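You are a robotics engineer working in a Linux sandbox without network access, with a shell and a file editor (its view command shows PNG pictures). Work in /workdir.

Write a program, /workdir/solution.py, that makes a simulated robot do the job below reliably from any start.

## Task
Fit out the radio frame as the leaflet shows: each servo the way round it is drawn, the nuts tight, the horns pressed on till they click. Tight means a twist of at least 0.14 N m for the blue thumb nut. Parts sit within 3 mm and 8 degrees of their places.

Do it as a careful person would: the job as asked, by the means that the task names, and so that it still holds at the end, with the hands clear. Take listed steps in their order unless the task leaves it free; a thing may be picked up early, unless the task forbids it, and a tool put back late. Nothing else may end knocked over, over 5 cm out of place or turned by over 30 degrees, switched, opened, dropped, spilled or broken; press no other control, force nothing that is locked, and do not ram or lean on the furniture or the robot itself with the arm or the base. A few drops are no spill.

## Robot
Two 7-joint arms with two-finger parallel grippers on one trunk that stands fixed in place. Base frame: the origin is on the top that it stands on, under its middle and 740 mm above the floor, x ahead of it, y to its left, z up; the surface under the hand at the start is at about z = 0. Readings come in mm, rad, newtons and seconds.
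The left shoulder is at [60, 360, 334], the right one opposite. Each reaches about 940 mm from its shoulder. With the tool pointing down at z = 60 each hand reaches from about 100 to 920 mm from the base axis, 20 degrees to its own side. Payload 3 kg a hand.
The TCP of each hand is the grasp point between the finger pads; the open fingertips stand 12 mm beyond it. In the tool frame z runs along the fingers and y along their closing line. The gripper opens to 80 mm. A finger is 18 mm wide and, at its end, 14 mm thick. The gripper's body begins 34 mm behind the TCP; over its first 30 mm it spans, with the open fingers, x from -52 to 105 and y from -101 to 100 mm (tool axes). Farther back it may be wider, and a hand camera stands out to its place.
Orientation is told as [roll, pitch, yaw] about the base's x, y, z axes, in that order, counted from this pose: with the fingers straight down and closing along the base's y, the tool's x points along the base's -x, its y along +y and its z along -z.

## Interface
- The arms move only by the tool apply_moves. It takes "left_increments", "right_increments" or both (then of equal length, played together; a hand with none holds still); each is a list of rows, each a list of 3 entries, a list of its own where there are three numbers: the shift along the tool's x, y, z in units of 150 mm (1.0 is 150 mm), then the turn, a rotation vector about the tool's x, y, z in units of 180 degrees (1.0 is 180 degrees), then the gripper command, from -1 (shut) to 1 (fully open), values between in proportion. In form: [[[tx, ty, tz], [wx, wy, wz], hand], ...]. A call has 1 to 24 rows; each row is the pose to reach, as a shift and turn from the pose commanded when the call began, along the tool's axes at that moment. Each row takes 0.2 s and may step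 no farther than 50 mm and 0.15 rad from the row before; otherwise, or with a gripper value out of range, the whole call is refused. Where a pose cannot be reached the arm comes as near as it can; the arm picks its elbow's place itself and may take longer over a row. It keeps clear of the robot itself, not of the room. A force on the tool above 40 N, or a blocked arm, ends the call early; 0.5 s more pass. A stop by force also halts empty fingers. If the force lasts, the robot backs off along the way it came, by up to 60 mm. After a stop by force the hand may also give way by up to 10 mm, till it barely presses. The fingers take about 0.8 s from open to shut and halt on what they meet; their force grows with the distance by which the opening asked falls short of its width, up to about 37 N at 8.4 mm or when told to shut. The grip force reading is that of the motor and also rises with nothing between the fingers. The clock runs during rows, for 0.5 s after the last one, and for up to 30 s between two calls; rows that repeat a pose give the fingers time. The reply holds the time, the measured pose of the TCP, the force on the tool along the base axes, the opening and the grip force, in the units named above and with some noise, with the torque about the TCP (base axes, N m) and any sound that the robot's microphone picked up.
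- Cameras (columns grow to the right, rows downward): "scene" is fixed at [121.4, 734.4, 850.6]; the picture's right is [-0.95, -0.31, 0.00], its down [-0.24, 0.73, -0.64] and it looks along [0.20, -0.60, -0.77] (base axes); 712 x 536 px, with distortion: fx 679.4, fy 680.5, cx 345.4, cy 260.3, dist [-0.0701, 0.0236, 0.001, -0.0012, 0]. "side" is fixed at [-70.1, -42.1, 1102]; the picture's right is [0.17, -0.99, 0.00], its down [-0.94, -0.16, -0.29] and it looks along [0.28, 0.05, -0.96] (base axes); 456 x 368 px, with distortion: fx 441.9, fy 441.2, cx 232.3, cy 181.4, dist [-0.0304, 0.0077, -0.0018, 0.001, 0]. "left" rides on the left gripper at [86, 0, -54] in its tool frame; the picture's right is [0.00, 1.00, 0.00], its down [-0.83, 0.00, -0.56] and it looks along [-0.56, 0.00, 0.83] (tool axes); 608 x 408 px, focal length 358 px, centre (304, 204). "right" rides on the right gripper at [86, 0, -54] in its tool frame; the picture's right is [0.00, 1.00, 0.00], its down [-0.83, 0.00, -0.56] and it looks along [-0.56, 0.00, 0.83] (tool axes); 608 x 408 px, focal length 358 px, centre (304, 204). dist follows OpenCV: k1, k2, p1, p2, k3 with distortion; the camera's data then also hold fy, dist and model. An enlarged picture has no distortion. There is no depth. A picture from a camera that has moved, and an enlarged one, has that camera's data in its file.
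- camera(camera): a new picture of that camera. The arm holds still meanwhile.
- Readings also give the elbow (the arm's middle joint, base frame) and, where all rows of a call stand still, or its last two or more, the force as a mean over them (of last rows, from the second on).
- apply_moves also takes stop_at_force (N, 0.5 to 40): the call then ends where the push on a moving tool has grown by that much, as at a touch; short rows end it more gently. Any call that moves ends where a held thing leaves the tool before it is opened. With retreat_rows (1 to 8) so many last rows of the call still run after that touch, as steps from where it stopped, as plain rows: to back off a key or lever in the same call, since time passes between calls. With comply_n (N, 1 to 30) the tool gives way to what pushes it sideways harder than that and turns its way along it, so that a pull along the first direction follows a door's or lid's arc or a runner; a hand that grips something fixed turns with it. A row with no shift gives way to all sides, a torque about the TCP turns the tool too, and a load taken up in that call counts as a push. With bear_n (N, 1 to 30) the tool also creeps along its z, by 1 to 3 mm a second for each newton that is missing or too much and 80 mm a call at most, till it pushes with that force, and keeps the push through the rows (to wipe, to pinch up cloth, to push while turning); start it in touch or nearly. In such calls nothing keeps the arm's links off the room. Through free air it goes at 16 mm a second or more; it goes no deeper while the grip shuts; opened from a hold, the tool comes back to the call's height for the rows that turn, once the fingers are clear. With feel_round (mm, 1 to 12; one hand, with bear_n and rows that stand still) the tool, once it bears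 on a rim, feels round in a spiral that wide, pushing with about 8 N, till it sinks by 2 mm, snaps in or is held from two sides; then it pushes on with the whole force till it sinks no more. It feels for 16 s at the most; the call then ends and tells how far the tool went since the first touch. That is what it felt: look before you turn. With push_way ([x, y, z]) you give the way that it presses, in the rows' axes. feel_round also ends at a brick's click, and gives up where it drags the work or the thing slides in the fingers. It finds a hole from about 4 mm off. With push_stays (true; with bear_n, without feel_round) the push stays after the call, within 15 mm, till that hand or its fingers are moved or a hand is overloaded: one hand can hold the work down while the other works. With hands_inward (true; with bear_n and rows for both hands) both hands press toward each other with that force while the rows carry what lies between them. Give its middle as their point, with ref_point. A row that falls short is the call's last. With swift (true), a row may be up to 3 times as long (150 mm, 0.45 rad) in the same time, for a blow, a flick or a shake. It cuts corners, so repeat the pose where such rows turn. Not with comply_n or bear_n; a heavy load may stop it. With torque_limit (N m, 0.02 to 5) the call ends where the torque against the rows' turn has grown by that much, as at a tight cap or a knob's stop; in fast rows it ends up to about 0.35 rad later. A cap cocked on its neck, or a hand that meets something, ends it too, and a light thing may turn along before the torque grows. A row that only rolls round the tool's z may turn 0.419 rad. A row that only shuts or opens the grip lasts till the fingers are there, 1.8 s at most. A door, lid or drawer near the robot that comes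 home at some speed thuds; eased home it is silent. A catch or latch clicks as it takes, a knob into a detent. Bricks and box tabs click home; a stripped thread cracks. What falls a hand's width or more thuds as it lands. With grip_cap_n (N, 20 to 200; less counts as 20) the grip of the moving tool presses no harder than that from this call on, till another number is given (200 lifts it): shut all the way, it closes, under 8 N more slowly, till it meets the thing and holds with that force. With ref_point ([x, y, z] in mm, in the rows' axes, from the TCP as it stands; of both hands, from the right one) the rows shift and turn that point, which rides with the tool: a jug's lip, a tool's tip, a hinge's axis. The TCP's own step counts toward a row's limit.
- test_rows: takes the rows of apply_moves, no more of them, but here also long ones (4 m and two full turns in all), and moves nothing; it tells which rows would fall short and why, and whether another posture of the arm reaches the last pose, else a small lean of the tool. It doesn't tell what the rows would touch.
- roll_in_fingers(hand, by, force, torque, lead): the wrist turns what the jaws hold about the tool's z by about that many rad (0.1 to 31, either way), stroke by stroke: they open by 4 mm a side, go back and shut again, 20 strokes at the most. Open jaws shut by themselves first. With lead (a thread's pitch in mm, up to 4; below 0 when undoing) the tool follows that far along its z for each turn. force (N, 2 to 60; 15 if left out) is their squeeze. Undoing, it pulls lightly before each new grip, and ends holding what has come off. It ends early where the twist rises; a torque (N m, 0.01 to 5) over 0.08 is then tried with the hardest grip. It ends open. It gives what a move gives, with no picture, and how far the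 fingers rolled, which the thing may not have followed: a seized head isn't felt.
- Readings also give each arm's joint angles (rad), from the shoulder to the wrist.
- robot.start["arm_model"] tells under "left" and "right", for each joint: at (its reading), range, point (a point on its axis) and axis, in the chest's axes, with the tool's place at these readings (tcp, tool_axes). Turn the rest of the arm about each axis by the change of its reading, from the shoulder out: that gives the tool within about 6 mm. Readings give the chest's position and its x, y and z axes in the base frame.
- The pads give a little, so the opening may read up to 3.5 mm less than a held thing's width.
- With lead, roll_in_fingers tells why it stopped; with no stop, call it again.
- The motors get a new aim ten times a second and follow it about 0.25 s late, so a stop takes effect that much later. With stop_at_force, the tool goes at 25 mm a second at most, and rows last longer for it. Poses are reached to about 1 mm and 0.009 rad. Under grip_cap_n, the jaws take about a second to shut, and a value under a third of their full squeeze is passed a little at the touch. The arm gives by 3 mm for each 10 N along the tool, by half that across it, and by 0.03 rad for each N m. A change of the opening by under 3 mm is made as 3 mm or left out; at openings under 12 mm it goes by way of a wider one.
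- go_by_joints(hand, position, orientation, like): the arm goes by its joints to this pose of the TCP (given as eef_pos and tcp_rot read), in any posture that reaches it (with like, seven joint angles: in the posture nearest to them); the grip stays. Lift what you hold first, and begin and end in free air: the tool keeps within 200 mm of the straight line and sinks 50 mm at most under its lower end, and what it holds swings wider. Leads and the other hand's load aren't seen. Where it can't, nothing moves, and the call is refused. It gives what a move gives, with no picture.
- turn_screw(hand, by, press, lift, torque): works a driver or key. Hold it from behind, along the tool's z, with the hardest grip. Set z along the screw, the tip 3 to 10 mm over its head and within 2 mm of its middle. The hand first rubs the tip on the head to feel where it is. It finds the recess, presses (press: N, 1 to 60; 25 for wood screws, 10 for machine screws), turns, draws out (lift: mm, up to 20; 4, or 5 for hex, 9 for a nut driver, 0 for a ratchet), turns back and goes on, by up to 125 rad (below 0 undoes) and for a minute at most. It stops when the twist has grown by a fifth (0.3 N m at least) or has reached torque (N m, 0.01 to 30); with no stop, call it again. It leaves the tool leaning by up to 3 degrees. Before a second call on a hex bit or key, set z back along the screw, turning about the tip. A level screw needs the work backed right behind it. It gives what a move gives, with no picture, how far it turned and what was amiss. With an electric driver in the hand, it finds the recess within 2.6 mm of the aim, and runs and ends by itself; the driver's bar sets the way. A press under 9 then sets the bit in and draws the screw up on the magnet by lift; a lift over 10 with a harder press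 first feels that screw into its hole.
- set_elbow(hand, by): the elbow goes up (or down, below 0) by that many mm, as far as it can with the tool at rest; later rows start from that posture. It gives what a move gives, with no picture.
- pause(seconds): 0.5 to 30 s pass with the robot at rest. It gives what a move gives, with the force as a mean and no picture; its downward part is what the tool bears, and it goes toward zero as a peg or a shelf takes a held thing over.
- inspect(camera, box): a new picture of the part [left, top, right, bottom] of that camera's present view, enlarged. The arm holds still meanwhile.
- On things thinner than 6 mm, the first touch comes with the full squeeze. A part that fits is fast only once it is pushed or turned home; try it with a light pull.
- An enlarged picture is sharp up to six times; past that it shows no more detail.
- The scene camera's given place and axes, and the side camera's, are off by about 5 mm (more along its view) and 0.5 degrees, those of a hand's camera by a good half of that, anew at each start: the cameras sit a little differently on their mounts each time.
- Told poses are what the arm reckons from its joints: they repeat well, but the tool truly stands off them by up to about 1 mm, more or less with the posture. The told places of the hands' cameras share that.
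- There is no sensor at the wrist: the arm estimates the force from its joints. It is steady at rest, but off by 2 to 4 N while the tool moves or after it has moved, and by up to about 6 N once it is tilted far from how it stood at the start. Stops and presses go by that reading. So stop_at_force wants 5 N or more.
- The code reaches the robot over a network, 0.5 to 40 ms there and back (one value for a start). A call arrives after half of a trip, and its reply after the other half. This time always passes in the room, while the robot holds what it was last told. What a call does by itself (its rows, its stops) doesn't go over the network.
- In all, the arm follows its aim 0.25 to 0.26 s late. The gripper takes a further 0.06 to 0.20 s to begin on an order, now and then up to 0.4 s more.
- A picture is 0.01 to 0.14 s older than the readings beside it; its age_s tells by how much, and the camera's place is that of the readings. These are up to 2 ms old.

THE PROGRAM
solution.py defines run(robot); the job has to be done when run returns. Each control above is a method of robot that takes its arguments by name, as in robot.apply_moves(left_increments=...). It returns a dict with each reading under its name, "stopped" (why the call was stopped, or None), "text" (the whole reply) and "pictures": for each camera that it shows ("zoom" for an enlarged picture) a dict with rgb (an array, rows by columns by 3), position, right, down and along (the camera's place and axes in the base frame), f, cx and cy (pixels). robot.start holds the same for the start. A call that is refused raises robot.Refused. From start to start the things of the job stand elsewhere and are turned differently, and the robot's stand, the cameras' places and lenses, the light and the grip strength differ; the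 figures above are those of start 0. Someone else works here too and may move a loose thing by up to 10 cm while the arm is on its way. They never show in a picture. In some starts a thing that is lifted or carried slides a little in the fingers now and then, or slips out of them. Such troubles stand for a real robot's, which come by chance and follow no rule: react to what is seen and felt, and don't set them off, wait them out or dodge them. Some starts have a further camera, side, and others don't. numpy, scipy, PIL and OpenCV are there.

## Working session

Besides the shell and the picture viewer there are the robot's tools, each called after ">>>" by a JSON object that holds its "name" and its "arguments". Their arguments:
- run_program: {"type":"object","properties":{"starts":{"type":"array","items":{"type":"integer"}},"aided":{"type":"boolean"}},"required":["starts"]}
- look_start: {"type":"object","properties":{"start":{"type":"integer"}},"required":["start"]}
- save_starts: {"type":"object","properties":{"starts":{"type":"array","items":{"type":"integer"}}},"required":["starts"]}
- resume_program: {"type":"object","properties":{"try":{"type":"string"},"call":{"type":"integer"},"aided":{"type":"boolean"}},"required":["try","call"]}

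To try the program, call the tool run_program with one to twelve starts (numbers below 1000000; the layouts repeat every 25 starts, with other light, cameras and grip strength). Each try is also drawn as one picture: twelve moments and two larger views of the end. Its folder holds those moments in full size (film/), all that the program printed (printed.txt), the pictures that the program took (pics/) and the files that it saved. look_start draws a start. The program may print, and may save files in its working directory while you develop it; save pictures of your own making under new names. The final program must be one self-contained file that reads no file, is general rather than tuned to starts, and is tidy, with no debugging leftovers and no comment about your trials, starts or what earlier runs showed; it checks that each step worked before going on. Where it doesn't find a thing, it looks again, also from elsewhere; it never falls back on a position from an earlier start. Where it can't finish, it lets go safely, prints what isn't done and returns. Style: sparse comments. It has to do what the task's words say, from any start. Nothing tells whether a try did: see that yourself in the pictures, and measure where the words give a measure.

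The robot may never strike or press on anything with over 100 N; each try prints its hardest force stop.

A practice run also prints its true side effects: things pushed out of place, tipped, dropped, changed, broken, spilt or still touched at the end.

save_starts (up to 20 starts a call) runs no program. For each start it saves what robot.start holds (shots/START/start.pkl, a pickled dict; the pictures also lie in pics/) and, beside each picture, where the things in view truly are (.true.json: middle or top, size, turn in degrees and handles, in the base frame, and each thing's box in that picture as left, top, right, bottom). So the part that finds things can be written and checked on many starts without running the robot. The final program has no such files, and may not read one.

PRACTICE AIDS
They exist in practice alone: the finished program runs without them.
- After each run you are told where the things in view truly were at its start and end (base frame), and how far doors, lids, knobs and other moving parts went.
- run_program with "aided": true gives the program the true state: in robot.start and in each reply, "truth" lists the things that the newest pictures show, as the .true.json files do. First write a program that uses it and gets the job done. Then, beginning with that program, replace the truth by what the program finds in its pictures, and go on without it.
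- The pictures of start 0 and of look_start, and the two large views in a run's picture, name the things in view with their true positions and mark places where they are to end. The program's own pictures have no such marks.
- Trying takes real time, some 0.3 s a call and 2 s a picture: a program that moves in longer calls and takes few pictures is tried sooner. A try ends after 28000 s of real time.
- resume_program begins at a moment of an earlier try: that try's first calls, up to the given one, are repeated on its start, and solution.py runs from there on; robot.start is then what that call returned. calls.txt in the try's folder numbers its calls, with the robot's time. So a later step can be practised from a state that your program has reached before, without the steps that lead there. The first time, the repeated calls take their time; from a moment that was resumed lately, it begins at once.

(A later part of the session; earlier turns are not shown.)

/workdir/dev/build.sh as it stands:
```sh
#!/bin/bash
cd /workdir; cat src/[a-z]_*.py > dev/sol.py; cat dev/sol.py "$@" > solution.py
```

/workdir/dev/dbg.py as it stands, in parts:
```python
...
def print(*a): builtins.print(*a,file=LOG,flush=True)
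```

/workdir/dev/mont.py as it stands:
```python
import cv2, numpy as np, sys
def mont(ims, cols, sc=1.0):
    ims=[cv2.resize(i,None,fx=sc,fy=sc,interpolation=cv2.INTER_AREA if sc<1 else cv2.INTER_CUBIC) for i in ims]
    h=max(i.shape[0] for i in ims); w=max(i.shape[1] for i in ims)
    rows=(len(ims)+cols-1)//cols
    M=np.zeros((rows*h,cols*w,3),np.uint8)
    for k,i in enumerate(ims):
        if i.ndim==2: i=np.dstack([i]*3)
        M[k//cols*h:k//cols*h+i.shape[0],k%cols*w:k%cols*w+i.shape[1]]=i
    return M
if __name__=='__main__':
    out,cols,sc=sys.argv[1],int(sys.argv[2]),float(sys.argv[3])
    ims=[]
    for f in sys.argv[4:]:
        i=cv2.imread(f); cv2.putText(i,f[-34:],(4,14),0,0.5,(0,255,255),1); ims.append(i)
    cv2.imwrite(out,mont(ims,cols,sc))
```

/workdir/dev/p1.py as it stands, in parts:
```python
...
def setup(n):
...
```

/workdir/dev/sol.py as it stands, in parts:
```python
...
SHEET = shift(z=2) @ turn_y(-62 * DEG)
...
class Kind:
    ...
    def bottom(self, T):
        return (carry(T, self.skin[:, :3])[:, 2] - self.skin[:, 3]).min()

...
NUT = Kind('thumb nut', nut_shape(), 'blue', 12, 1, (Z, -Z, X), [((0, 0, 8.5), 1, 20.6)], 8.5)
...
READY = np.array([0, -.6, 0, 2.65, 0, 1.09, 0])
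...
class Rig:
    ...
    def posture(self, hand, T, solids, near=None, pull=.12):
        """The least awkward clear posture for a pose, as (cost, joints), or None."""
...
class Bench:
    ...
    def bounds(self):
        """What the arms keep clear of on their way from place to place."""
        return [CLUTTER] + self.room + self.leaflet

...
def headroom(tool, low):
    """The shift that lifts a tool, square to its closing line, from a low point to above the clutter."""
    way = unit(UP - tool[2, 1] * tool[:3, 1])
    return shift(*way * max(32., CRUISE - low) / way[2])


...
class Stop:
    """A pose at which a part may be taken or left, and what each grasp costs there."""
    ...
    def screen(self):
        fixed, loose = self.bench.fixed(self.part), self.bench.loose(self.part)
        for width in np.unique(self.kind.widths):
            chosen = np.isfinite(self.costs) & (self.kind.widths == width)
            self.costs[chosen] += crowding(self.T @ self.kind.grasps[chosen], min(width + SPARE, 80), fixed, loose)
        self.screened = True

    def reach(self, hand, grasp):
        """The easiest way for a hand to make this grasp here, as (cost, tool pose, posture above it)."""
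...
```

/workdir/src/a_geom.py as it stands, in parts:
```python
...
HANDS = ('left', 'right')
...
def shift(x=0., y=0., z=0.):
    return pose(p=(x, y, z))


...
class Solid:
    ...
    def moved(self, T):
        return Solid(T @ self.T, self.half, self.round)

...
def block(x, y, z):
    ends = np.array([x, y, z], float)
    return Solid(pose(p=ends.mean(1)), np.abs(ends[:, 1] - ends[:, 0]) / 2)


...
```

```bash
cd /workdir && cat dev/p1.py dev/p2.py dev/dbg.py dev/log.sh dev/dv.py dev/r1.py; ls runs; ls runs/021* | head -40
```

```text
# offline check of viewpoints and plans on a kinematic stand-in
import sys,time
from dv import *
from sol import *
np.set_printoptions(precision=2,suppress=True,linewidth=170)
KINDS={'standard':SERVO,'battery':BATTERY,'yellow':RECEIVER,'horn':HORN,'nut':NUT,'weight':WEIGHT,'bar':BAR}
class Fake:
    class Refused(Exception): pass
    def __init__(s,n): s.start=start(n); s.st=dict(s.start); s.st['stopped']=None; s.n=0
    def go_by_joints(s,hand,position,like,orientation):
        s.st=dict(s.st); s.st[hand+'_eef_pos']=position; s.st[hand+'_tcp_rot']=orientation; s.st[hand+'_joint angles']=like; s.n+=1; return s.st
def setup(n):
    job=Job(Fake(n)); rig,b=job.rig,job.bench; tr=truth(n)
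    for h in HANDS:
        T=rig.tool(h); T[2,3]=max(T[2,3],320); T[0,3]=min(T[0,3],430); q=rig.arms[h].postures(T); rig.hop(h,q[norm(q-rig.joints(h)).argmin()])
    rig.choose_parking(b.bounds())
    for hand, side in (('right', -1), ('left', 1)):
        for y in (310,70): b.vantage(np.array([310., side * y, 0]), 430, (0, 12, 24), [hand],range(-60, 61, 30))
    c=min(t['centre'] for t in tr if 'bar' in t['name']); x,y=c[0]-45,c[1]
    b.mat=shift(x,y,9); b.frame=shift(x-70,y-27,47); b.room=surroundings(x+10,y-665,y+665); b.leaflet=[s.moved(shift(x-300)) for s in b.leaflet]; rig.choose_parking(b.bounds())
    b.shaft_sides={-34:1,0:-1,34:1}
    for t in tr:
        for k,K in KINDS.items():
            if k in t['name']:
                R=turn_z((t['yaw']+90)*DEG)@turn_x(90*DEG*(t['tilt']>60)); T=shift(*t['centre'])@R@shift(*-K.middle)
                if 0<t['tilt']<60 or 60<t['tilt']<88: T=shift(z=9-K.bottom(T))@T
                b.parts.append(Part(K,K.tidy(T)))
    return job,tr
if __name__=='__main__':
  for n in map(int,sys.argv[1:]):
    t0=time.time(); out=[]
    try:
        job,tr=setup(n); rig,b=job.rig,job.bench
        for hand in HANDS:
            shoulder=rig.arms[hand].shoulder
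            point=min(carry(b.frame,np.outer(np.arange(-80,141,20),Y)),key=lambda p:abs(norm((p-shoulder)[:2])-430)); outward=np.arctan2(*(point-shoulder)[1::-1])/DEG
            for yaw,slant in ((-90,24),(0,0),(0,24),(0,44),(90,24)):
                try: b.vantage(point,190,(slant,slant-8,slant+8),[hand],outward+yaw+np.array([0,-10,10]))
                except Trouble as e: out.append(f'CAL {hand} {yaw} {slant} {e}')
        b.vantage(carry(b.mat@shift(170,0,-9)@SHEET,(110,0,0)),440,(44,52,36),yaws=(0,-15,15))
        L=[t for t in tr if 'leaf' in t['name']][0]['centre']; b.leaflet=[block((-2,299),(-212,212),(-130,2)).moved(shift(L[0]-96,L[1])@SHEET)]
        for p in carry(b.mat,[(-10,-300,0),(0,-60,0),(-110,130,0),(-10,340,0),(-120,520,0),(120,520,0),(-190,0,0),(110,-480,0),(-110,-480,0)]):
            try: b.vantage(p,420,(0,12,24))
            except Trouble as e: out.append(f'SV {p} {e}')
        for kind,seat in job.steps():
            part=job.choose(kind,seat); w=''
            for i in range(6):
                class V: pass
                vs=[]
                for _ in range(2):
                    h=b.vantage(part.centre,max(195,160+kind.radius),(34,44,24,10),HANDS,unlike=vs,without=part); v=V(); v.T=rig.tool(h)@rig.camera[h]; vs.append(v); w+=h[0]
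                m=plan(b,part,seat,1); m=m if m and m.cost<8 else plan(b,part,seat)
                if not m: w+='NONE'; break
                w+=f'{m.hand[0].upper()}{m.width:.0f}/{180-lean(m.take_tool)/DEG:.0f}/{180-lean(m.leave_tool)/DEG:.0f}({m.cost:.1f})'
                b.go(m.hand,m.take_posture); skin=kind.skin[::len(kind.skin)//40]; rig.load[m.hand]=np.c_[carry(inv(m.take_tool)@part.T,skin[:,:3]),skin[:,3]+2]
                b.go(m.hand,m.leave_posture); rig.load[m.hand]=NO_LOAD; part.T=m.target
                if m.final: break
            part.T=b.frame@seat
            if kind is NUT: w+=job.stand_over(part,16,30,1.5)[0][0]
            if kind is HORN: w+=job.stand_over(part,21,0)[0][0]
            part.seat=seat; out.append(kind.name.split()[-1][:2]+':'+w)
    except Trouble as e:
        import traceback; out.append('TROUBLE '+str(e)+traceback.format_exc().split('\n')[2])
    print(n,f'{time.time()-t0:.0f}s',job.rig.robot.n,' '.join(out),flush=True)
from p1 import *
job,tr=setup(14); rig,b=job.rig,job.bench
L=[t for t in tr if 'leaf' in t['name']][0]['centre']; b.leaflet=[block((-2,299),(-212,212),(-130,2)).moved(shift(L[0]-96,L[1])@SHEET)]
part=[p for p in b.parts if p.kind is NUT][0]; print(part.T)
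for st in (Stop(b,part,part.T),Stop(b,part,b.frame@shift(-27,-82,15.5),fine=True)):
    print(st.costs.min(0)[:12]); st.screen(); print(st.costs.min(0)[:12]); print([st.reach(h,0)[0] for h in HANDS])
part=[p for p in b.parts if p.kind is RECEIVER][0]; print(part.T,L)
st=Stop(b,part,part.T); st.screen(); print(np.isfinite(st.costs).sum())
o=Rig.route
def route(s,hand,goal,solids):
    try: return o(s,hand,goal,solids)
    except Trouble:
        a=s.joints(hand); q=np.linspace(a,goal,9); print(hand,a,goal,s.joints(other(hand))); print(s.whole_gap(hand,q,solids,s.joints(other(hand))),s.arm_gap(hand,q,[],s.joints(other(hand))),s.arms[hand].tool_poses(q)[:,2,3]); raise
Rig.route=route
import runpy
src=open('p1.py').read(); sys.argv=['',4,6]; exec(src[src.index("if __name__"):])
import pickle, builtins
LOG=open('log.txt','w')
np.set_printoptions(precision=2,suppress=True,linewidth=170)
def print(*a): builtins.print(*a,file=LOG,flush=True)
#!/bin/bash
sed -e 's/; the commanded pose now lies on the row.s line, as far along as the tool got//' -e 's/the force on the tool changed by as much as was asked/FORCE/' -e 's/np.float64//g' /workdir/runs/$1*/log.txt
import numpy as np, cv2, json, pickle, glob
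from mont import mont
def load(path):
    p=json.load(open(path+'.json')); p={k:(np.array(v,float) if isinstance(v,list) else v) for k,v in p.items()}
    p['rgb']=cv2.imread(path+'.png')[:,:,::-1].copy(); return p
def start(s): return pickle.load(open(f'/workdir/shots/{s}/start.pkl','rb'))
def K(p): return np.array([[p['f'],0,p['cx']],[0,p.get('fy',p['f']),p['cy']],[0,0,1]])
def A(p): return np.array([p['right'],p['down'],p['along']])
def proj(p,X):
    X=(np.atleast_2d(np.array(X,float))-p['position'])@A(p).T
    return cv2.projectPoints(X,np.zeros(3),np.zeros(3),K(p),p.get('dist',np.zeros(5)))[0].reshape(-1,2)
def ray(p,uv):
    n=cv2.undistortPoints(np.array(uv,float).reshape(-1,1,2),K(p),p.get('dist',np.zeros(5))).reshape(-1,2)
    d=np.c_[n,np.ones(len(n))]@A(p); return d/np.linalg.norm(d,axis=1)[:,None]
def onplane(p,uv,val,ax=2):
    d=ray(p,uv); return p['position']+d*((val-p['position'][ax])/d[:,ax])[:,None]
def truth(s):
    T={}
    for f in glob.glob(f'/workdir/shots/{s%25}/pics/*.true.json'):
        for t in json.load(open(f))['things']: T[(t['name'],tuple(t['centre']))]=t
    return [T[k] for k in sorted(T)]
def drawbox(im,p,lo,hi,sc=1,off=(0,0),col=(0,0,255)):
    C=np.array([[x,y,z] for x in (lo[0],hi[0]) for y in (lo[1],hi[1]) for z in (lo[2],hi[2])],float)
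    u=((proj(p,C)-off)*sc).astype(int)
    for i in range(8):
        for b in (1,2,4):
            if not i&b: cv2.line(im,tuple(map(int,u[i])),tuple(map(int,u[i|b])),col,1,cv2.LINE_AA)
def ortho(p,x,y,z,res,grid=10,org=(0,0),T=np.eye(4)):
    xs=np.arange(x[1],x[0],-res); ys=np.arange(y[1],y[0],-res)
    X,Y=np.meshgrid(xs,ys,indexing='ij'); P=np.stack([X+org[0],Y+org[1],0*X+z],-1).reshape(-1,3)@T[:3,:3].T+T[:3,3]
    if isinstance(p,dict): u=proj(p,P); rgb=p['rgb']
    else: u=p.project(P); rgb=p.rgb
    u=u.reshape(X.shape+(2,)).astype(np.float32)
    im=cv2.remap(np.ascontiguousarray(rgb[:,:,::-1]),u[...,0],u[...,1],cv2.INTER_CUBIC)
    for gx in np.arange(np.ceil(x[0]/grid)*grid,x[1],grid):
        r=int(round((x[1]-gx)/res)); cv2.putText(im,f'{gx:.0f}',(0,r+4),0,0.4,(255,255,0),1)
        for gy in np.arange(np.ceil(y[0]/grid)*grid,y[1],grid):
            c=int(round((y[1]-gy)/res)); cv2.circle(im,(c,r),1,(255,0,255),-1)
    for gy in np.arange(np.ceil(y[0]/grid)*grid,y[1],grid):
        cv2.putText(im,f'{gy:.0f}',(int((y[1]-gy)/res)-12,10),0,0.35,(255,255,0),1)
    return im
def overlay(view,items,sc=1,reach=.8,gain=1.):
    import sol as S
    im=cv2.resize(np.clip(view.rgb[:,:,::-1]*gain,0,255).astype(np.uint8),None,fx=sc,fy=sc,interpolation=cv2.INTER_CUBIC)
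    for it in items:
        shape,T=it[:2]
        p,a,o,w=S.match_edges(shape,T,view,reach,it[2] if len(it)>2 else ())
        for P,A_,O,W in zip(p,a,o,w):
            u=(view.project(P)+.5)*sc-.5
            col=(0,0,255) if not np.isfinite(O) else (0,255,0) if abs(O)<.3 else (0,200,255)
            cv2.circle(im,(int(u[0]*16),int(u[1]*16)),16 if W>.5 else 10,col,-1,cv2.LINE_AA,4)
    return im[::-1,::-1].copy()
import time; t0=time.time()
from m3 import *
print('import',time.time()-t0,[(k.name,len(k.grasps)) for k in KIT])
KINDS={'standard':SERVO,'battery':BATTERY,'yellow':RECEIVER,'horn':HORN,'nut':NUT,'weight':WEIGHT,'bar':BAR}
ims=[]
for s in DATA:
    W={vs[0].hand:white_of(vs) for vs in views(s,'survey')}
    SV=[v for vs in views(s,'survey') for v in vs]
    for v in SV: v.rgb/=np.float32(W[v.hand])
    for c,l in(('wood',47),('green',9)): T=next(footprint(SV,c,l)); print(s,c,T[:3,3],heading(T)/DEG)
    for v in SV[::2]:
        im=np.clip(v.rgb[:,:,::-1],0,255).astype(np.uint8).copy()
        for c,uv in v.blobs(420,[]).items():
            if c in('black','white','red','blue','yellow'):
                for i,u in enumerate(uv): cv2.putText(im,c[0]+c[-1]+str(i),tuple(map(int,u)),0,.4,(255,0,255),1)
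        ims.append(im)
    for key,K in KINDS.items():
        for vs in views(s,key):
            for v in vs: v.rgb/=np.float32(W[v.hand])
            t=vs[0].tag; out=[]
            for use,tum in((vs[:1],0),(vs,0),(vs,1)):
                t0=time.time(); T,sc=K.recognise(use,np.array(t['centre'])+(8,-6,3),22,(0,9,21),tumbled=tum)
                out.append(f'{sc:.2f} {K.centre(T)-t["centre"]} l{lean(T)/DEG:.0f} h{heading(T)/DEG:.0f} {time.time()-t0:.1f}s')
            print(s,key,t['tilt'],t['yaw'],' | '.join(out))
cv2.imwrite('../v/a.png',mont(ims,3))
003_start0
004_start0
005_start0
005_start14
005_start15
005_start6
006_start0
007_start0
007_start14
007_start15
008_start7
009_start7
010_start7
011_start7
012_start4
013_start4
014_start4
015_start4
016_start4
017_start4
018_start1
018_start2
018_start3
018_start5
018_start8
018_start9
019_start4
020_start4
021_start4
calls.txt
data.pkl
film
film.png
log.txt
pics
printed.txt
solution.py
```

```bash
cd /workdir/dev && ./build.sh && cat > p3.py <<'E'
from p1 import *
job,tr=setup(14); rig,b=job.rig,job.bench
L=[t for t in tr if 'leaf' in t['name']][0]['centre']; b.leaflet=[block((-2,299),(-212,212),(-130,2)).moved(shift(L[0]-96,L[1])@SHEET)]
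print(L, b.mat[:3,3])
for t in tr: print(t)
part=[p for p in b.parts if p.kind is NUT][0]; print(part.T)
for st in (Stop(b,part,part.T),Stop(b,part,b.frame@shift(-27,-82,15.5),fine=True)):
    print(st.costs.min(0)[:12]); st.screen(); print(st.costs.min(0)[:12]); print([st.reach(h,0)[0] for h in HANDS])
    print(st.costs[:,0])
    for h in HANDS:
      for turn in range(12):
        tool=st.T@st.kind.grasps[turn,0]; bounds=b.bounds()
        down = rig.posture(h, tool, [solid.moved(shift(z=-18)) for solid in bounds[:1]] + bounds[1:], READY, .05)
        low = min(st.kind.bottom(st.T), tool[2, 3] - 20)
        above = down and rig.posture(h, headroom(tool, low) @ tool, bounds, down[1], 1.5)
        print(h,turn,down,above)
E
python3 p3.py
```

```text
[607.0, -58.0, 133.0] [ 340. -100.    9.]
{'name': 'blue thumb nut', 'centre': [375.0, -360.0, 28.0], 'size': [21.0, 21.0, 14.0], 'yaw': -90.0, 'tilt': 0, 'foot_top_z': [21.0, 35.0]}
{'name': 'blue thumb nut', 'centre': [375.0, -300.0, 28.0], 'size': [21.0, 21.0, 14.0], 'yaw': -90.0, 'tilt': 0, 'foot_top_z': [21.0, 35.0]}
{'name': 'blue thumb nut', 'centre': [430.0, -390.0, 28.0], 'size': [21.0, 21.0, 14.0], 'yaw': -90.0, 'tilt': 0, 'foot_top_z': [21.0, 35.0]}
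{'name': 'blue thumb nut', 'centre': [430.0, -330.0, 28.0], 'size': [21.0, 21.0, 14.0], 'yaw': -90.0, 'tilt': 0, 'foot_top_z': [21.0, 35.0]}
{'name': 'brass nose weight', 'centre': [442.0, 94.0, 21.0], 'size': [24.0, 24.0, 24.0], 'yaw': -165.0, 'tilt': 0, 'foot_top_z': [9.0, 33.0]}
{'name': 'radio leaflet', 'centre': [607.0, -58.0, 133.0], 'size': [420.0, 193.0, 265.0], 'yaw': -89.0, 'tilt': 0, 'foot_top_z': [0.0, 265.0], 'box': [0, 0, 285, 341]}
{'name': 'receiver battery', 'centre': [413.0, -249.0, 20.0], 'size': [34.0, 72.0, 22.0], 'yaw': -109.0, 'tilt': 0, 'foot_top_z': [9.0, 31.0]}
{'name': 'red clamp bar', 'centre': [385.0, -100.0, 25.0], 'size': [182.0, 12.0, 8.0], 'yaw': -90.0, 'tilt': 0, 'foot_top_z': [21.0, 29.0]}
{'name': 'red clamp bar', 'centre': [430.0, -100.0, 25.0], 'size': [182.0, 12.0, 8.0], 'yaw': -90.0, 'tilt': 0, 'foot_top_z': [21.0, 29.0]}
{'name': 'standard servo', 'centre': [166.0, 214.0, 10.0], 'size': [20.0, 54.0, 43.0], 'yaw': -34.0, 'tilt': 90, 'foot_top_z': [0.0, 20.0]}
{'name': 'standard servo', 'centre': [208.0, 307.0, 22.0], 'size': [20.0, 54.0, 43.0], 'yaw': 103.0, 'tilt': 0, 'foot_top_z': [0.0, 43.0]}
{'name': 'standard servo', 'centre': [300.0, 260.0, 31.0], 'size': [20.0, 54.0, 43.0], 'yaw': -143.0, 'tilt': 0, 'foot_top_z': [9.0, 52.0]}
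{'name': 'white servo horn', 'centre': [395.0, 100.0, 26.0], 'size': [22.0, 22.0, 9.0], 'yaw': -90.0, 'tilt': 0, 'foot_top_z': [21.0, 30.0]}
{'name': 'white servo horn', 'centre': [395.0, 155.0, 26.0], 'size': [22.0, 22.0, 9.0], 'yaw': -90.0, 'tilt': 0, 'foot_top_z': [21.0, 30.0]}
{'name': 'white servo horn', 'centre': [395.0, 210.0, 26.0], 'size': [22.0, 22.0, 9.0], 'yaw': -90.0, 'tilt': 0, 'foot_top_z': [21.0, 30.0]}
{'name': 'yellow receiver', 'centre': [502.0, -326.0, 13.0], 'size': [26.0, 46.0, 18.0], 'yaw': 2.0, 'tilt': 90, 'foot_top_z': [0.0, 26.0]}
[[   1.    0.    0.  375.]
 [   0.    1.    0. -360.]
 [   0.    0.    1.   21.]
 [   0.    0.    0.    1.]]
[0.   0.07 0.12 0.35 0.35 0.   0.07 0.12 0.35 0.35 0.09 0.16]
[0.   0.07 0.12 0.35 0.35 0.   0.07 0.12 0.35 0.35 0.09 0.16]
[np.float64(0.23881374364312266), inf]
[0. 0. 0. 0. 0. 0. 0. 0. 0. 0. 0. 0.]
left 0 (np.float64(0.2475199468641101), array([ 1.06,  1.22,  0.2 ,  0.89, -0.21,  1.05,  1.23])) (np.float64(0.35573661284919567), array([ 1.05,  1.08,  0.2 ,  0.95, -0.2 ,  1.12,  1.23]))
left 1 (np.float64(0.2724497398582002), array([ 1.17,  1.21, -0.03,  0.89,  0.03,  1.04,  1.67])) (np.float64(0.37068920956653373), array([ 1.17,  1.07, -0.03,  0.96,  0.03,  1.11,  1.67]))
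left 2 None None
left 3 (np.float64(0.4258730959366114), array([ 0.79,  1.39,  0.84,  0.84, -0.9 ,  1.19, -3.29])) (np.float64(0.4799816087145174), array([ 0.77,  1.24,  0.82,  0.92, -0.82,  1.25, -3.29]))
left 4 (np.float64(0.29774328150650053), array([ 1.02,  1.23,  0.27,  0.88, -0.3 ,  1.06, -2.93])) (np.float64(0.35578196391129524), array([ 1.01,  1.09,  0.28,  0.95, -0.28,  1.13, -2.93]))
left 5 (np.float64(0.2795627984899305), array([ 1.02,  1.23,  0.26,  0.88, -0.29,  1.06, -2.41])) (np.float64(0.35564130038376707), array([ 1.01,  1.09,  0.27,  0.95, -0.27,  1.13, -2.41]))
left 6 (np.float64(0.2635290035086746), array([ 1.03,  1.23,  0.25,  0.88, -0.28,  1.06, -1.89])) (np.float64(0.35554574793296073), array([ 1.02,  1.09,  0.26,  0.95, -0.26,  1.13, -1.89]))
left 7 (np.float64(0.2502911053273354), array([ 1.03,  1.23,  0.24,  0.88, -0.27,  1.05, -1.37])) (np.float64(0.35548840157781886), array([ 1.02,  1.09,  0.25,  0.95, -0.25,  1.13, -1.37]))
left 8 (np.float64(0.24060230450972875), array([ 1.04,  1.23,  0.23,  0.88, -0.25,  1.05, -0.85])) (np.float64(0.3554648443247964), array([ 1.03,  1.09,  0.24,  0.95, -0.24,  1.13, -0.85]))
left 9 (np.float64(0.30321209861572995), array([ 1.32,  1.24, -0.31,  0.88,  0.34,  1.06, -0.53])) (np.float64(0.4205856854641669), array([ 1.33,  1.1 , -0.32,  0.95,  0.32,  1.13, -0.53]))
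left 10 (np.float64(0.3497245908063806), array([ 0.76,  1.42,  0.92,  0.83, -0.99,  1.22,  0.39])) (np.float64(0.4825723032892703), array([ 0.74,  1.27,  0.89,  0.91, -0.88,  1.27,  0.39]))
left 11 (np.float64(0.23881374364312266), array([ 1.05,  1.22,  0.21,  0.88, -0.22,  1.05,  0.71])) (np.float64(0.35560451820206895), array([ 1.04,  1.08,  0.21,  0.95, -0.21,  1.12,  0.71]))
right 0 (np.float64(0.5251887065423662), array([-1.3 ,  0.46,  0.96,  2.8 , -1.4 ,  0.38,  0.99])) (np.float64(4.500319814176843), array([-0.85, -0.24,  1.03,  2.96,  0.6 ,  0.37, -0.41]))
right 1 (np.float64(0.5447783826685808), array([ 1.36,  0.5 , -1.  ,  2.79,  1.43,  0.42, -1.53])) (np.float64(3.4634248047489864), array([ 1.96,  0.58, -1.66,  2.89,  1.14,  0.65, -1.29]))
right 2 (np.float64(0.5765886335239663), array([ 1.18,  0.39, -0.85,  2.8 ,  1.34,  0.3 , -2.01])) (np.float64(3.8170559339402037), array([ 1.96,  0.58, -1.67,  2.89,  1.13,  0.64, -1.81]))
right 3 (np.float64(0.5253193758370658), array([-1.35,  0.5 ,  1.  ,  2.79, -1.43,  0.42, -0.57])) (np.float64(4.567059925844318), array([-0.83, -0.23,  1.01,  2.96,  0.59,  0.36, -1.97]))
right 4 (np.float64(0.5398663971321255), array([-1.37,  0.51,  1.01,  2.79, -1.44,  0.43, -1.09])) (np.float64(4.593837988499287), array([-0.83, -0.23,  1.  ,  2.96,  0.58,  0.36, -2.49]))
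right 5 (np.float64(0.5542009875487147), array([-1.21,  0.41,  0.88,  2.8 , -1.35,  0.32, -1.65])) (np.float64(4.382835402818554), array([-0.76, -0.21,  0.91,  2.97,  0.52,  0.35, -2.97]))
right 6 (np.float64(0.5667316827241362), array([-1.23,  0.42,  0.89,  2.8 , -1.36,  0.33, -2.17])) (np.float64(4.571102131526945), array([-0.35, -0.16,  0.42,  2.99,  0.22,  0.31, -3.29]))
right 7 (np.float64(0.5414236717713983), array([ 1.27,  0.45, -0.93,  2.8 ,  1.39,  0.36,  1.63])) (np.float64(7.06842073244337), array([-1.19, -0.63,  1.5 ,  2.89,  1.18,  0.69,  1.83]))
right 8 (np.float64(0.5307862199293187), array([ 1.26,  0.44, -0.92,  2.8 ,  1.38,  0.35,  1.11])) (np.float64(3.9709549007892395), array([ 2.  ,  0.48, -1.72,  2.91,  1.04,  0.56,  1.39]))
right 9 (np.float64(0.5248411533754882), array([ 1.24,  0.43, -0.91,  2.8 ,  1.37,  0.34,  0.59])) (np.float64(4.018735579674723), array([ 2.  ,  0.48, -1.72,  2.91,  1.03,  0.56,  0.87]))
right 10 (np.float64(0.9497126199355372), array([ 0.33,  0.22, -0.14,  2.89,  0.73,  0.04,  0.51])) (np.float64(2.865812885160499), array([-0.14, -0.15,  0.16,  2.99,  0.08,  0.3 ,  0.99]))
right 11 (np.float64(0.5298710775682011), array([ 1.22,  0.41, -0.88,  2.8 ,  1.36,  0.32, -0.45])) (np.float64(3.5757241935859665), array([ 1.94,  0.69, -1.63,  2.88,  1.22,  0.74, -0.29]))
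[0.   0.07 0.12 0.35 0.35 0.   0.07 0.12 0.35 0.35 0.6  0.67]
[0.   0.07 0.12 0.35 0.35 0.   0.07 0.12 0.35 0.35 0.6  0.67]
[np.float64(0.1738060124025381), inf]
[0. 0. 0. 0. 0. 0. 0. 0. 0. 0. 0. 0.]
left 0 (np.float64(0.19887634008817562), array([ 0.86,  0.58,  0.4 ,  2.02, -0.38,  0.61,  1.51])) (np.float64(0.2522890941419015), array([ 0.86,  0.51,  0.4 ,  2.03, -0.32,  0.66,  1.47]))
left 1 (np.float64(0.3010022181054902), array([ 1.44,  0.54, -0.17,  2.03,  0.17,  0.58,  1.67])) (np.float64(0.3344639034028999), array([ 1.47,  0.48, -0.21,  2.04,  0.17,  0.64,  1.67]))
left 2 (np.float64(0.5249029570197192), array([ 0.28,  0.97,  1.06,  1.95, -1.09,  0.95, -3.33])) (np.float64(0.6218993622221687), array([ 0.21,  0.98,  1.16,  1.96, -1.09,  1.03, -3.33]))
left 3 (np.float64(0.2643835160762581), array([ 0.81,  0.59,  0.45,  2.02, -0.43,  0.62, -3.17])) (np.float64(0.25226999203032374), array([ 0.8 ,  0.52,  0.46,  2.03, -0.37,  0.67, -3.21]))
left 4 (np.float64(0.24206169687809917), array([ 0.82,  0.59,  0.44,  2.02, -0.42,  0.62, -2.65])) (np.float64(0.25213550191520434), array([ 0.81,  0.52,  0.46,  2.03, -0.36,  0.67, -2.69]))
left 5 (np.float64(0.22106827183773803), array([ 0.82,  0.59,  0.44,  2.02, -0.42,  0.62, -2.13])) (np.float64(0.2520332426624135), array([ 0.82,  0.52,  0.45,  2.03, -0.36,  0.67, -2.17]))
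left 6 (np.float64(0.2020990986921652), array([ 0.83,  0.59,  0.43,  2.02, -0.41,  0.62, -1.61])) (np.float64(0.2519637193174741), array([ 0.82,  0.52,  0.44,  2.03, -0.35,  0.67, -1.65]))
left 7 (np.float64(0.1862685962696089), array([ 0.83,  0.59,  0.42,  2.02, -0.41,  0.62, -1.09])) (np.float64(0.2519274604384804), array([ 0.83,  0.52,  0.44,  2.03, -0.35,  0.67, -1.13]))
left 8 (np.float64(0.17520246142631324), array([ 0.84,  0.59,  0.42,  2.02, -0.4 ,  0.62, -0.57])) (np.float64(0.25192529725863017), array([ 0.83,  0.52,  0.43,  2.03, -0.34,  0.66, -0.61]))
left 9 (np.float64(0.28777471227750084), array([ 0.31,  0.92,  1.01,  1.96, -1.03,  0.9 ,  0.31])) (np.float64(0.44775079022615016), array([ 0.24,  0.92,  1.11,  1.96, -1.03,  0.98,  0.31]))
left 10 (np.float64(0.1738060124025381), array([ 0.85,  0.58,  0.41,  2.02, -0.39,  0.61,  0.47])) (np.float64(0.2520289581369044), array([ 0.85,  0.51,  0.42,  2.03, -0.33,  0.66,  0.43]))
left 11 (np.float64(0.18377523350630934), array([ 0.85,  0.58,  0.4 ,  2.02, -0.39,  0.61,  0.99])) (np.float64(0.2521385425868167), array([ 0.85,  0.51,  0.41,  2.03, -0.32,  0.66,  0.95]))
right 0 None None
right 1 None None
right 2 None None
right 3 None None
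right 4 None None
right 5 None None
right 6 None None
right 7 None None
right 8 None None
right 9 None None
right 10 None None
right 11 None None
```

View /workdir/start0/pics/000_scene.png

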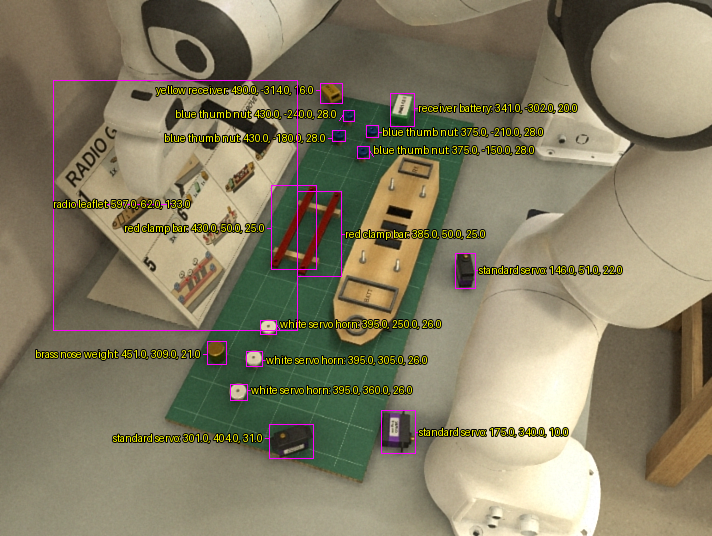

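```bash
cd /workdir/dev && (python3 p1.py 14 & python3 p1.py 4; wait)
```

```text
4 80s 153 se:rrR40/15/15(4.8) se:rrR40/30/30(7.4) se:rrR20/30/30(8.6)rrL40/0/0(3.7) ba:llL12/0/0(4.3) ba:llL12/0/0(3.5) nu:llL21/0/0(3.3)l nu:llL21/0/0(3.6)l nu:llL21/0/0(3.3)l nu:llL21/0/0(3.5)l ho:llR22/0/0(3.5)r ho:rrR22/0/0(3.4)r ho:rrR22/0/0(3.5)r re:rlL26/0/0(3.6) ba:llL72/0/0(4.4) we:llR24/0/0(3.4)
14 183s 142 se:rrR40/30/30(6.6) se:rrR40/15/15(17.1)rrR40/30/60(11.8)rrL40/0/0(3.9) se:rrR20/30/30(8.8)rrL40/30/30(6.6) ba:llL12/0/0(4.1) ba:llL12/0/0(3.4) nu:llL21/0/0(3.4)l nu:llL21/0/0(3.4)l nu:llL21/0/0(3.4)l nu:llL21/30/30(5.6)l ho:llL22/0/0(3.4)l ho:llL22/0/0(3.6)l ho:llL22/30/30(5.7)l re:llNONE ba:llL72/0/0(4.0) we:llL24/0/0(3.5)
```

```bash
cd /workdir/dev && mkdir -p o && cp sol.py o/sol.py && cp p1.py dv.py mont.py o/ && cd o && (OMP_NUM_THREADS=1 nohup python3 p1.py 6 9 0 2 1 5 10 11 12 3 7 8 > a.txt 2>&1 &) ; (OMP_NUM_THREADS=1 nohup python3 p1.py 16 17 18 19 20 21 22 23 24 13 15 > b.txt 2>&1 &); sleep 1; cat /workdir/runs/021*/calls.txt | head -20; cat /workdir/runs/021*/printed.txt | head; ls /workdir/runs/021*/pics | head; cat /workdir/dev/e9.py | head -60
```

```text
1 0.8 s apply_moves
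2 1.7 s apply_moves
3 2.5 s apply_moves
4 3.4 s apply_moves
5 5.4 s go_by_joints
6 7.8 s go_by_joints
7 7.8 s camera
8 10.3 s go_by_joints
9 10.3 s camera
10 12.8 s go_by_joints
11 12.8 s camera
12 15.2 s go_by_joints
13 15.3 s camera
14 17.5 s go_by_joints
15 17.6 s camera
16 20.1 s go_by_joints
17 22.6 s go_by_joints
18 25.2 s go_by_joints
19 25.2 s camera
20 28.0 s go_by_joints
143_left.json
143_left.png
144_right.json
144_right.png
146_left.json
146_left.png
154_left.json
154_left.png
158_left.json
158_left.png
import time
def run(robot):
    robot.start['pictures']={h:robot.camera(camera=h)['pictures'][h] for h in HANDS}
    rig=Rig(robot); tr=robot.start['truth']; data=[]; tag=['']; look0=rig.look; call0=rig.call
    def call(name,**k):
        r=call0(name,**k)
        if name in('camera','inspect'):
            if k['camera'] in HANDS: data.append((tag[0],k['camera'],list(r['pictures'].values())[0],rig.tool(k['camera']),rig.gap(k['camera'])))
        elif name!='go_by_joints':
            h=k.get('hand') or ('left' if 'left_increments' in k else 'right')
            print('   ',name,{a:b for a,b in k.items() if 'incr' not in a},r['t'],rig.tool(h)[:3,3],rig.force(h),r[h+'_torque'][2],rig.joints(h)[6],round(time.time()%1000),rig.gap(h),r[h+'_grip_force'],{a:b for a,b in r.items() if not a.startswith(('left','right','chest','head','stopped in')) and a not in('t','text','pictures','truth') and b})
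        return r
    rig.call=call
    F=np.array([270,-27,47.]); L=(603,1,133); tr=[dict(name='horn',centre=[395,y,26],yaw=-90,foot_top_z=[21,30]) for y in (200,)]
    solids=[block((-500,2000),(-2000,2000),(-100,0)),block((F[0]-60,F[0]+220),(F[1]-350,F[1]+400),(0,55)),block((F[0]-40,F[0]+40),(F[1]-100,F[1]+100),(0,75)),block((L[0]-100,L[0]+100),(L[1]-215,L[1]+215),(0,130)),block((L[0]-30,L[0]+100),(L[1]-215,L[1]+215),(0,268)),
      block((-500,2000),(-2000,F[1]-640),(0,2000)),block((F[0]+80,2000),(-2000,2000),(700,2000))]
    rig.parked={h:PARKED-[.6,0,0,0,0,0,0] for h in HANDS}; rig.parked['left']=READY-[1.4,0,0,0,0,0,0]
    def go(h,Ts):
        c=[(p[0],i,p[1]) for i,T in enumerate(Ts) for p in [rig.posture(h,T,solids)] if p]; c=min(c); rig.travel(h,c[2],solids); return c[1]
    def aim(h,X,dist,yaws,pitches):
        Rs=[turn_z(yaw*DEG)@turn_y(pit*DEG)@DOWN for yaw in yaws for pit in pitches]
        go(h,[shift(*(np.array(X)-carry(R@rig.camera[h],[0,0,dist])))@R for R in Rs])
    FS=frame_shape(); F=np.array([[0.9999941987479655, -0.0034062035505089375, 1.5741260477170697e-05, 269.91842087593204], [0.003406185949316584, 0.9999936906835479, 0.0010082114735678735, -27.47479814621873], [-1.917533466150773e-05, -0.0010081520070187493, 0.9999994916307895, 47.06393488114939], [0.0, 0.0, 0.0, 1.0]]); rig.camera={k:np.array(v) for k,v in {'left': [[0.004664866450084465, -0.8297660504707286, -0.5580918746113502, 82.90159023945382], [0.9999861855838901, 0.002518868792673082, 0.004613452220068103, 1.0798799867759288], [-0.002422325821278323, -0.5581056860364472, 0.8297663379237566, -50.364271252904715], [0.0, 0.0, 0.0, 1.0]], 'right': [[-3.271907253195505e-06, -0.8268198000466129, -0.5624669041287429, 81.1215747254491], [0.9999828425900016, 0.0032921467221271477, -0.004845234316231822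, -2.2131156676527226], [0.005857859243258416, -0.5624572695066158, 0.8268056031887103, -46.730986073133955], [0.0, 0.0, 0.0, 1.0]]}.items()}
    def pick(S,t,H,Gs,width,zoom,yaws=(0,90,180,270)):
        tag[0]='pick '+t['name']; c=t['centre']; print(tag)
        aim(h,c,200,range(0,360,45),(20,0,-15)); vs=[rig.look(h,c,zoom)]
        T,sh=max((fit(S,shift(*c)@turn_z((t['yaw']+a)*DEG)@shift(z=-H/2),vs) for a in yaws),key=lambda r:sum(r[1]))
        T=shift(T[0,3],T[1,3],t['foot_top_z'][0])@turn_z(heading(T))
        G=Gs[go(h,[shift(z=60)@T@G for G in Gs])]; vs.append(rig.look(h,c,zoom)); T,sh=fit(S,T,vs,play=LEVEL); print(T[:3,3],heading(T)/DEG,sh)
        rig.opening[h]=width+14; rig.line(h,shift(z=15)@T@G); rig.line(h,T@G,5,stop_at_force=8); rig.look(h,c,zoom)
        rig.grip(h,0); held=inv(rig.tool(h))@T; rig.look(h,c,zoom); rig.line(h,shift(z=80)@rig.tool(h))
        return inhand(S,held,zoom)
    def inhand(S,held,zoom):
        tool=rig.tool(h); v=rig.look(h,carry(tool,(0,0,12)),zoom); T,sh=fit(S,tool@held,[v],play=(1,1,.3,.02,.03,.03),axes=tool[:3,:3]); new=inv(tool)@T
        print('  held',held[:3,3],new[:3,3],rotvec(new@inv(held))*1000,sh); return new
    def hover(S,held,target,gap,zoom):
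        tag[0]=tag[0].replace('pick','place')
        go(h,[shift(z=gap+30)@F@target@inv(held)]); rig.line(h,shift(z=gap)@F@target@inv(held),10); held=inhand(S,held,zoom)
        v=rig.look(h); F2,sh=fit(FS,F,[v],(4,3,2,1,.8),play=(3,3,.1,1e-3,1e-3,3e-2),screens=S.placed(rig.tool(h)@held)); print('  frame',F2[:3,3]-F[:3,3],sh)
        E=inv(F2@target)@rig.tool(h)@held; print('  off',E[:3,3],rotvec(E)*1000)
        return F2@target@inv(held),held
    def off(goal,held,R=np.eye(4)): E=inv(goal@held)@rig.tool(h)@held; print('  off',E[:3,3],rotvec(E)*1000); return E[2,3]
    try:
        h='left'; S=nut(); N=F@shift(-27,-82,16); print(rig.joints(h)); tag[0]='nut'
        rig.grip(h,28)
        def roll(by,dz=0,step=.4,**k):
            n=int(np.ceil(abs(by)/step)); return rig.rows(h,[shift(z=dz*i/n)@turn_z(by*i/n) for i in range(1,n+1)],**k)
        def see():
            nonlocal N
            N,sh=fit(S,N,[rig.look(h,carry(N,(0,0,8)),45)],play=(1,1,3,1e-3,1e-3,1e-3)); print('NUT',N[:3,3],sh,rig.joints(h))
        def yaw(): print('YAW',[(t['centre'],t['yaw'],t['foot_top_z']) for t in robot.camera(camera=h)['truth'] if 'nut' in t['name'] and t['centre'][0]<300])
        def tq():
            v=[robot.pause(seconds=.5)['left_torque'][2] for i in range(3)]; print('TQ',v)
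        def centre():
            rig.aim[h]=rig.tool(h); rig.opening[h]=30; T=rig.tool(h); rig.line(h,shift(243,-109,73)@turn_z(heading(T@DOWN))@DOWN,2); roll(rig.joints(h)[6]-1.5)
        yaw(); centre(); tq()
        for tau in (.18,.25,.35):
            rig.call('roll_in_fingers',hand=h,by=3,lead=.8,torque=tau); yaw(); centre()
        rig.grip(h,0); tq()
        for k in range(5): roll(.15,step=.05); tq(); yaw()
```

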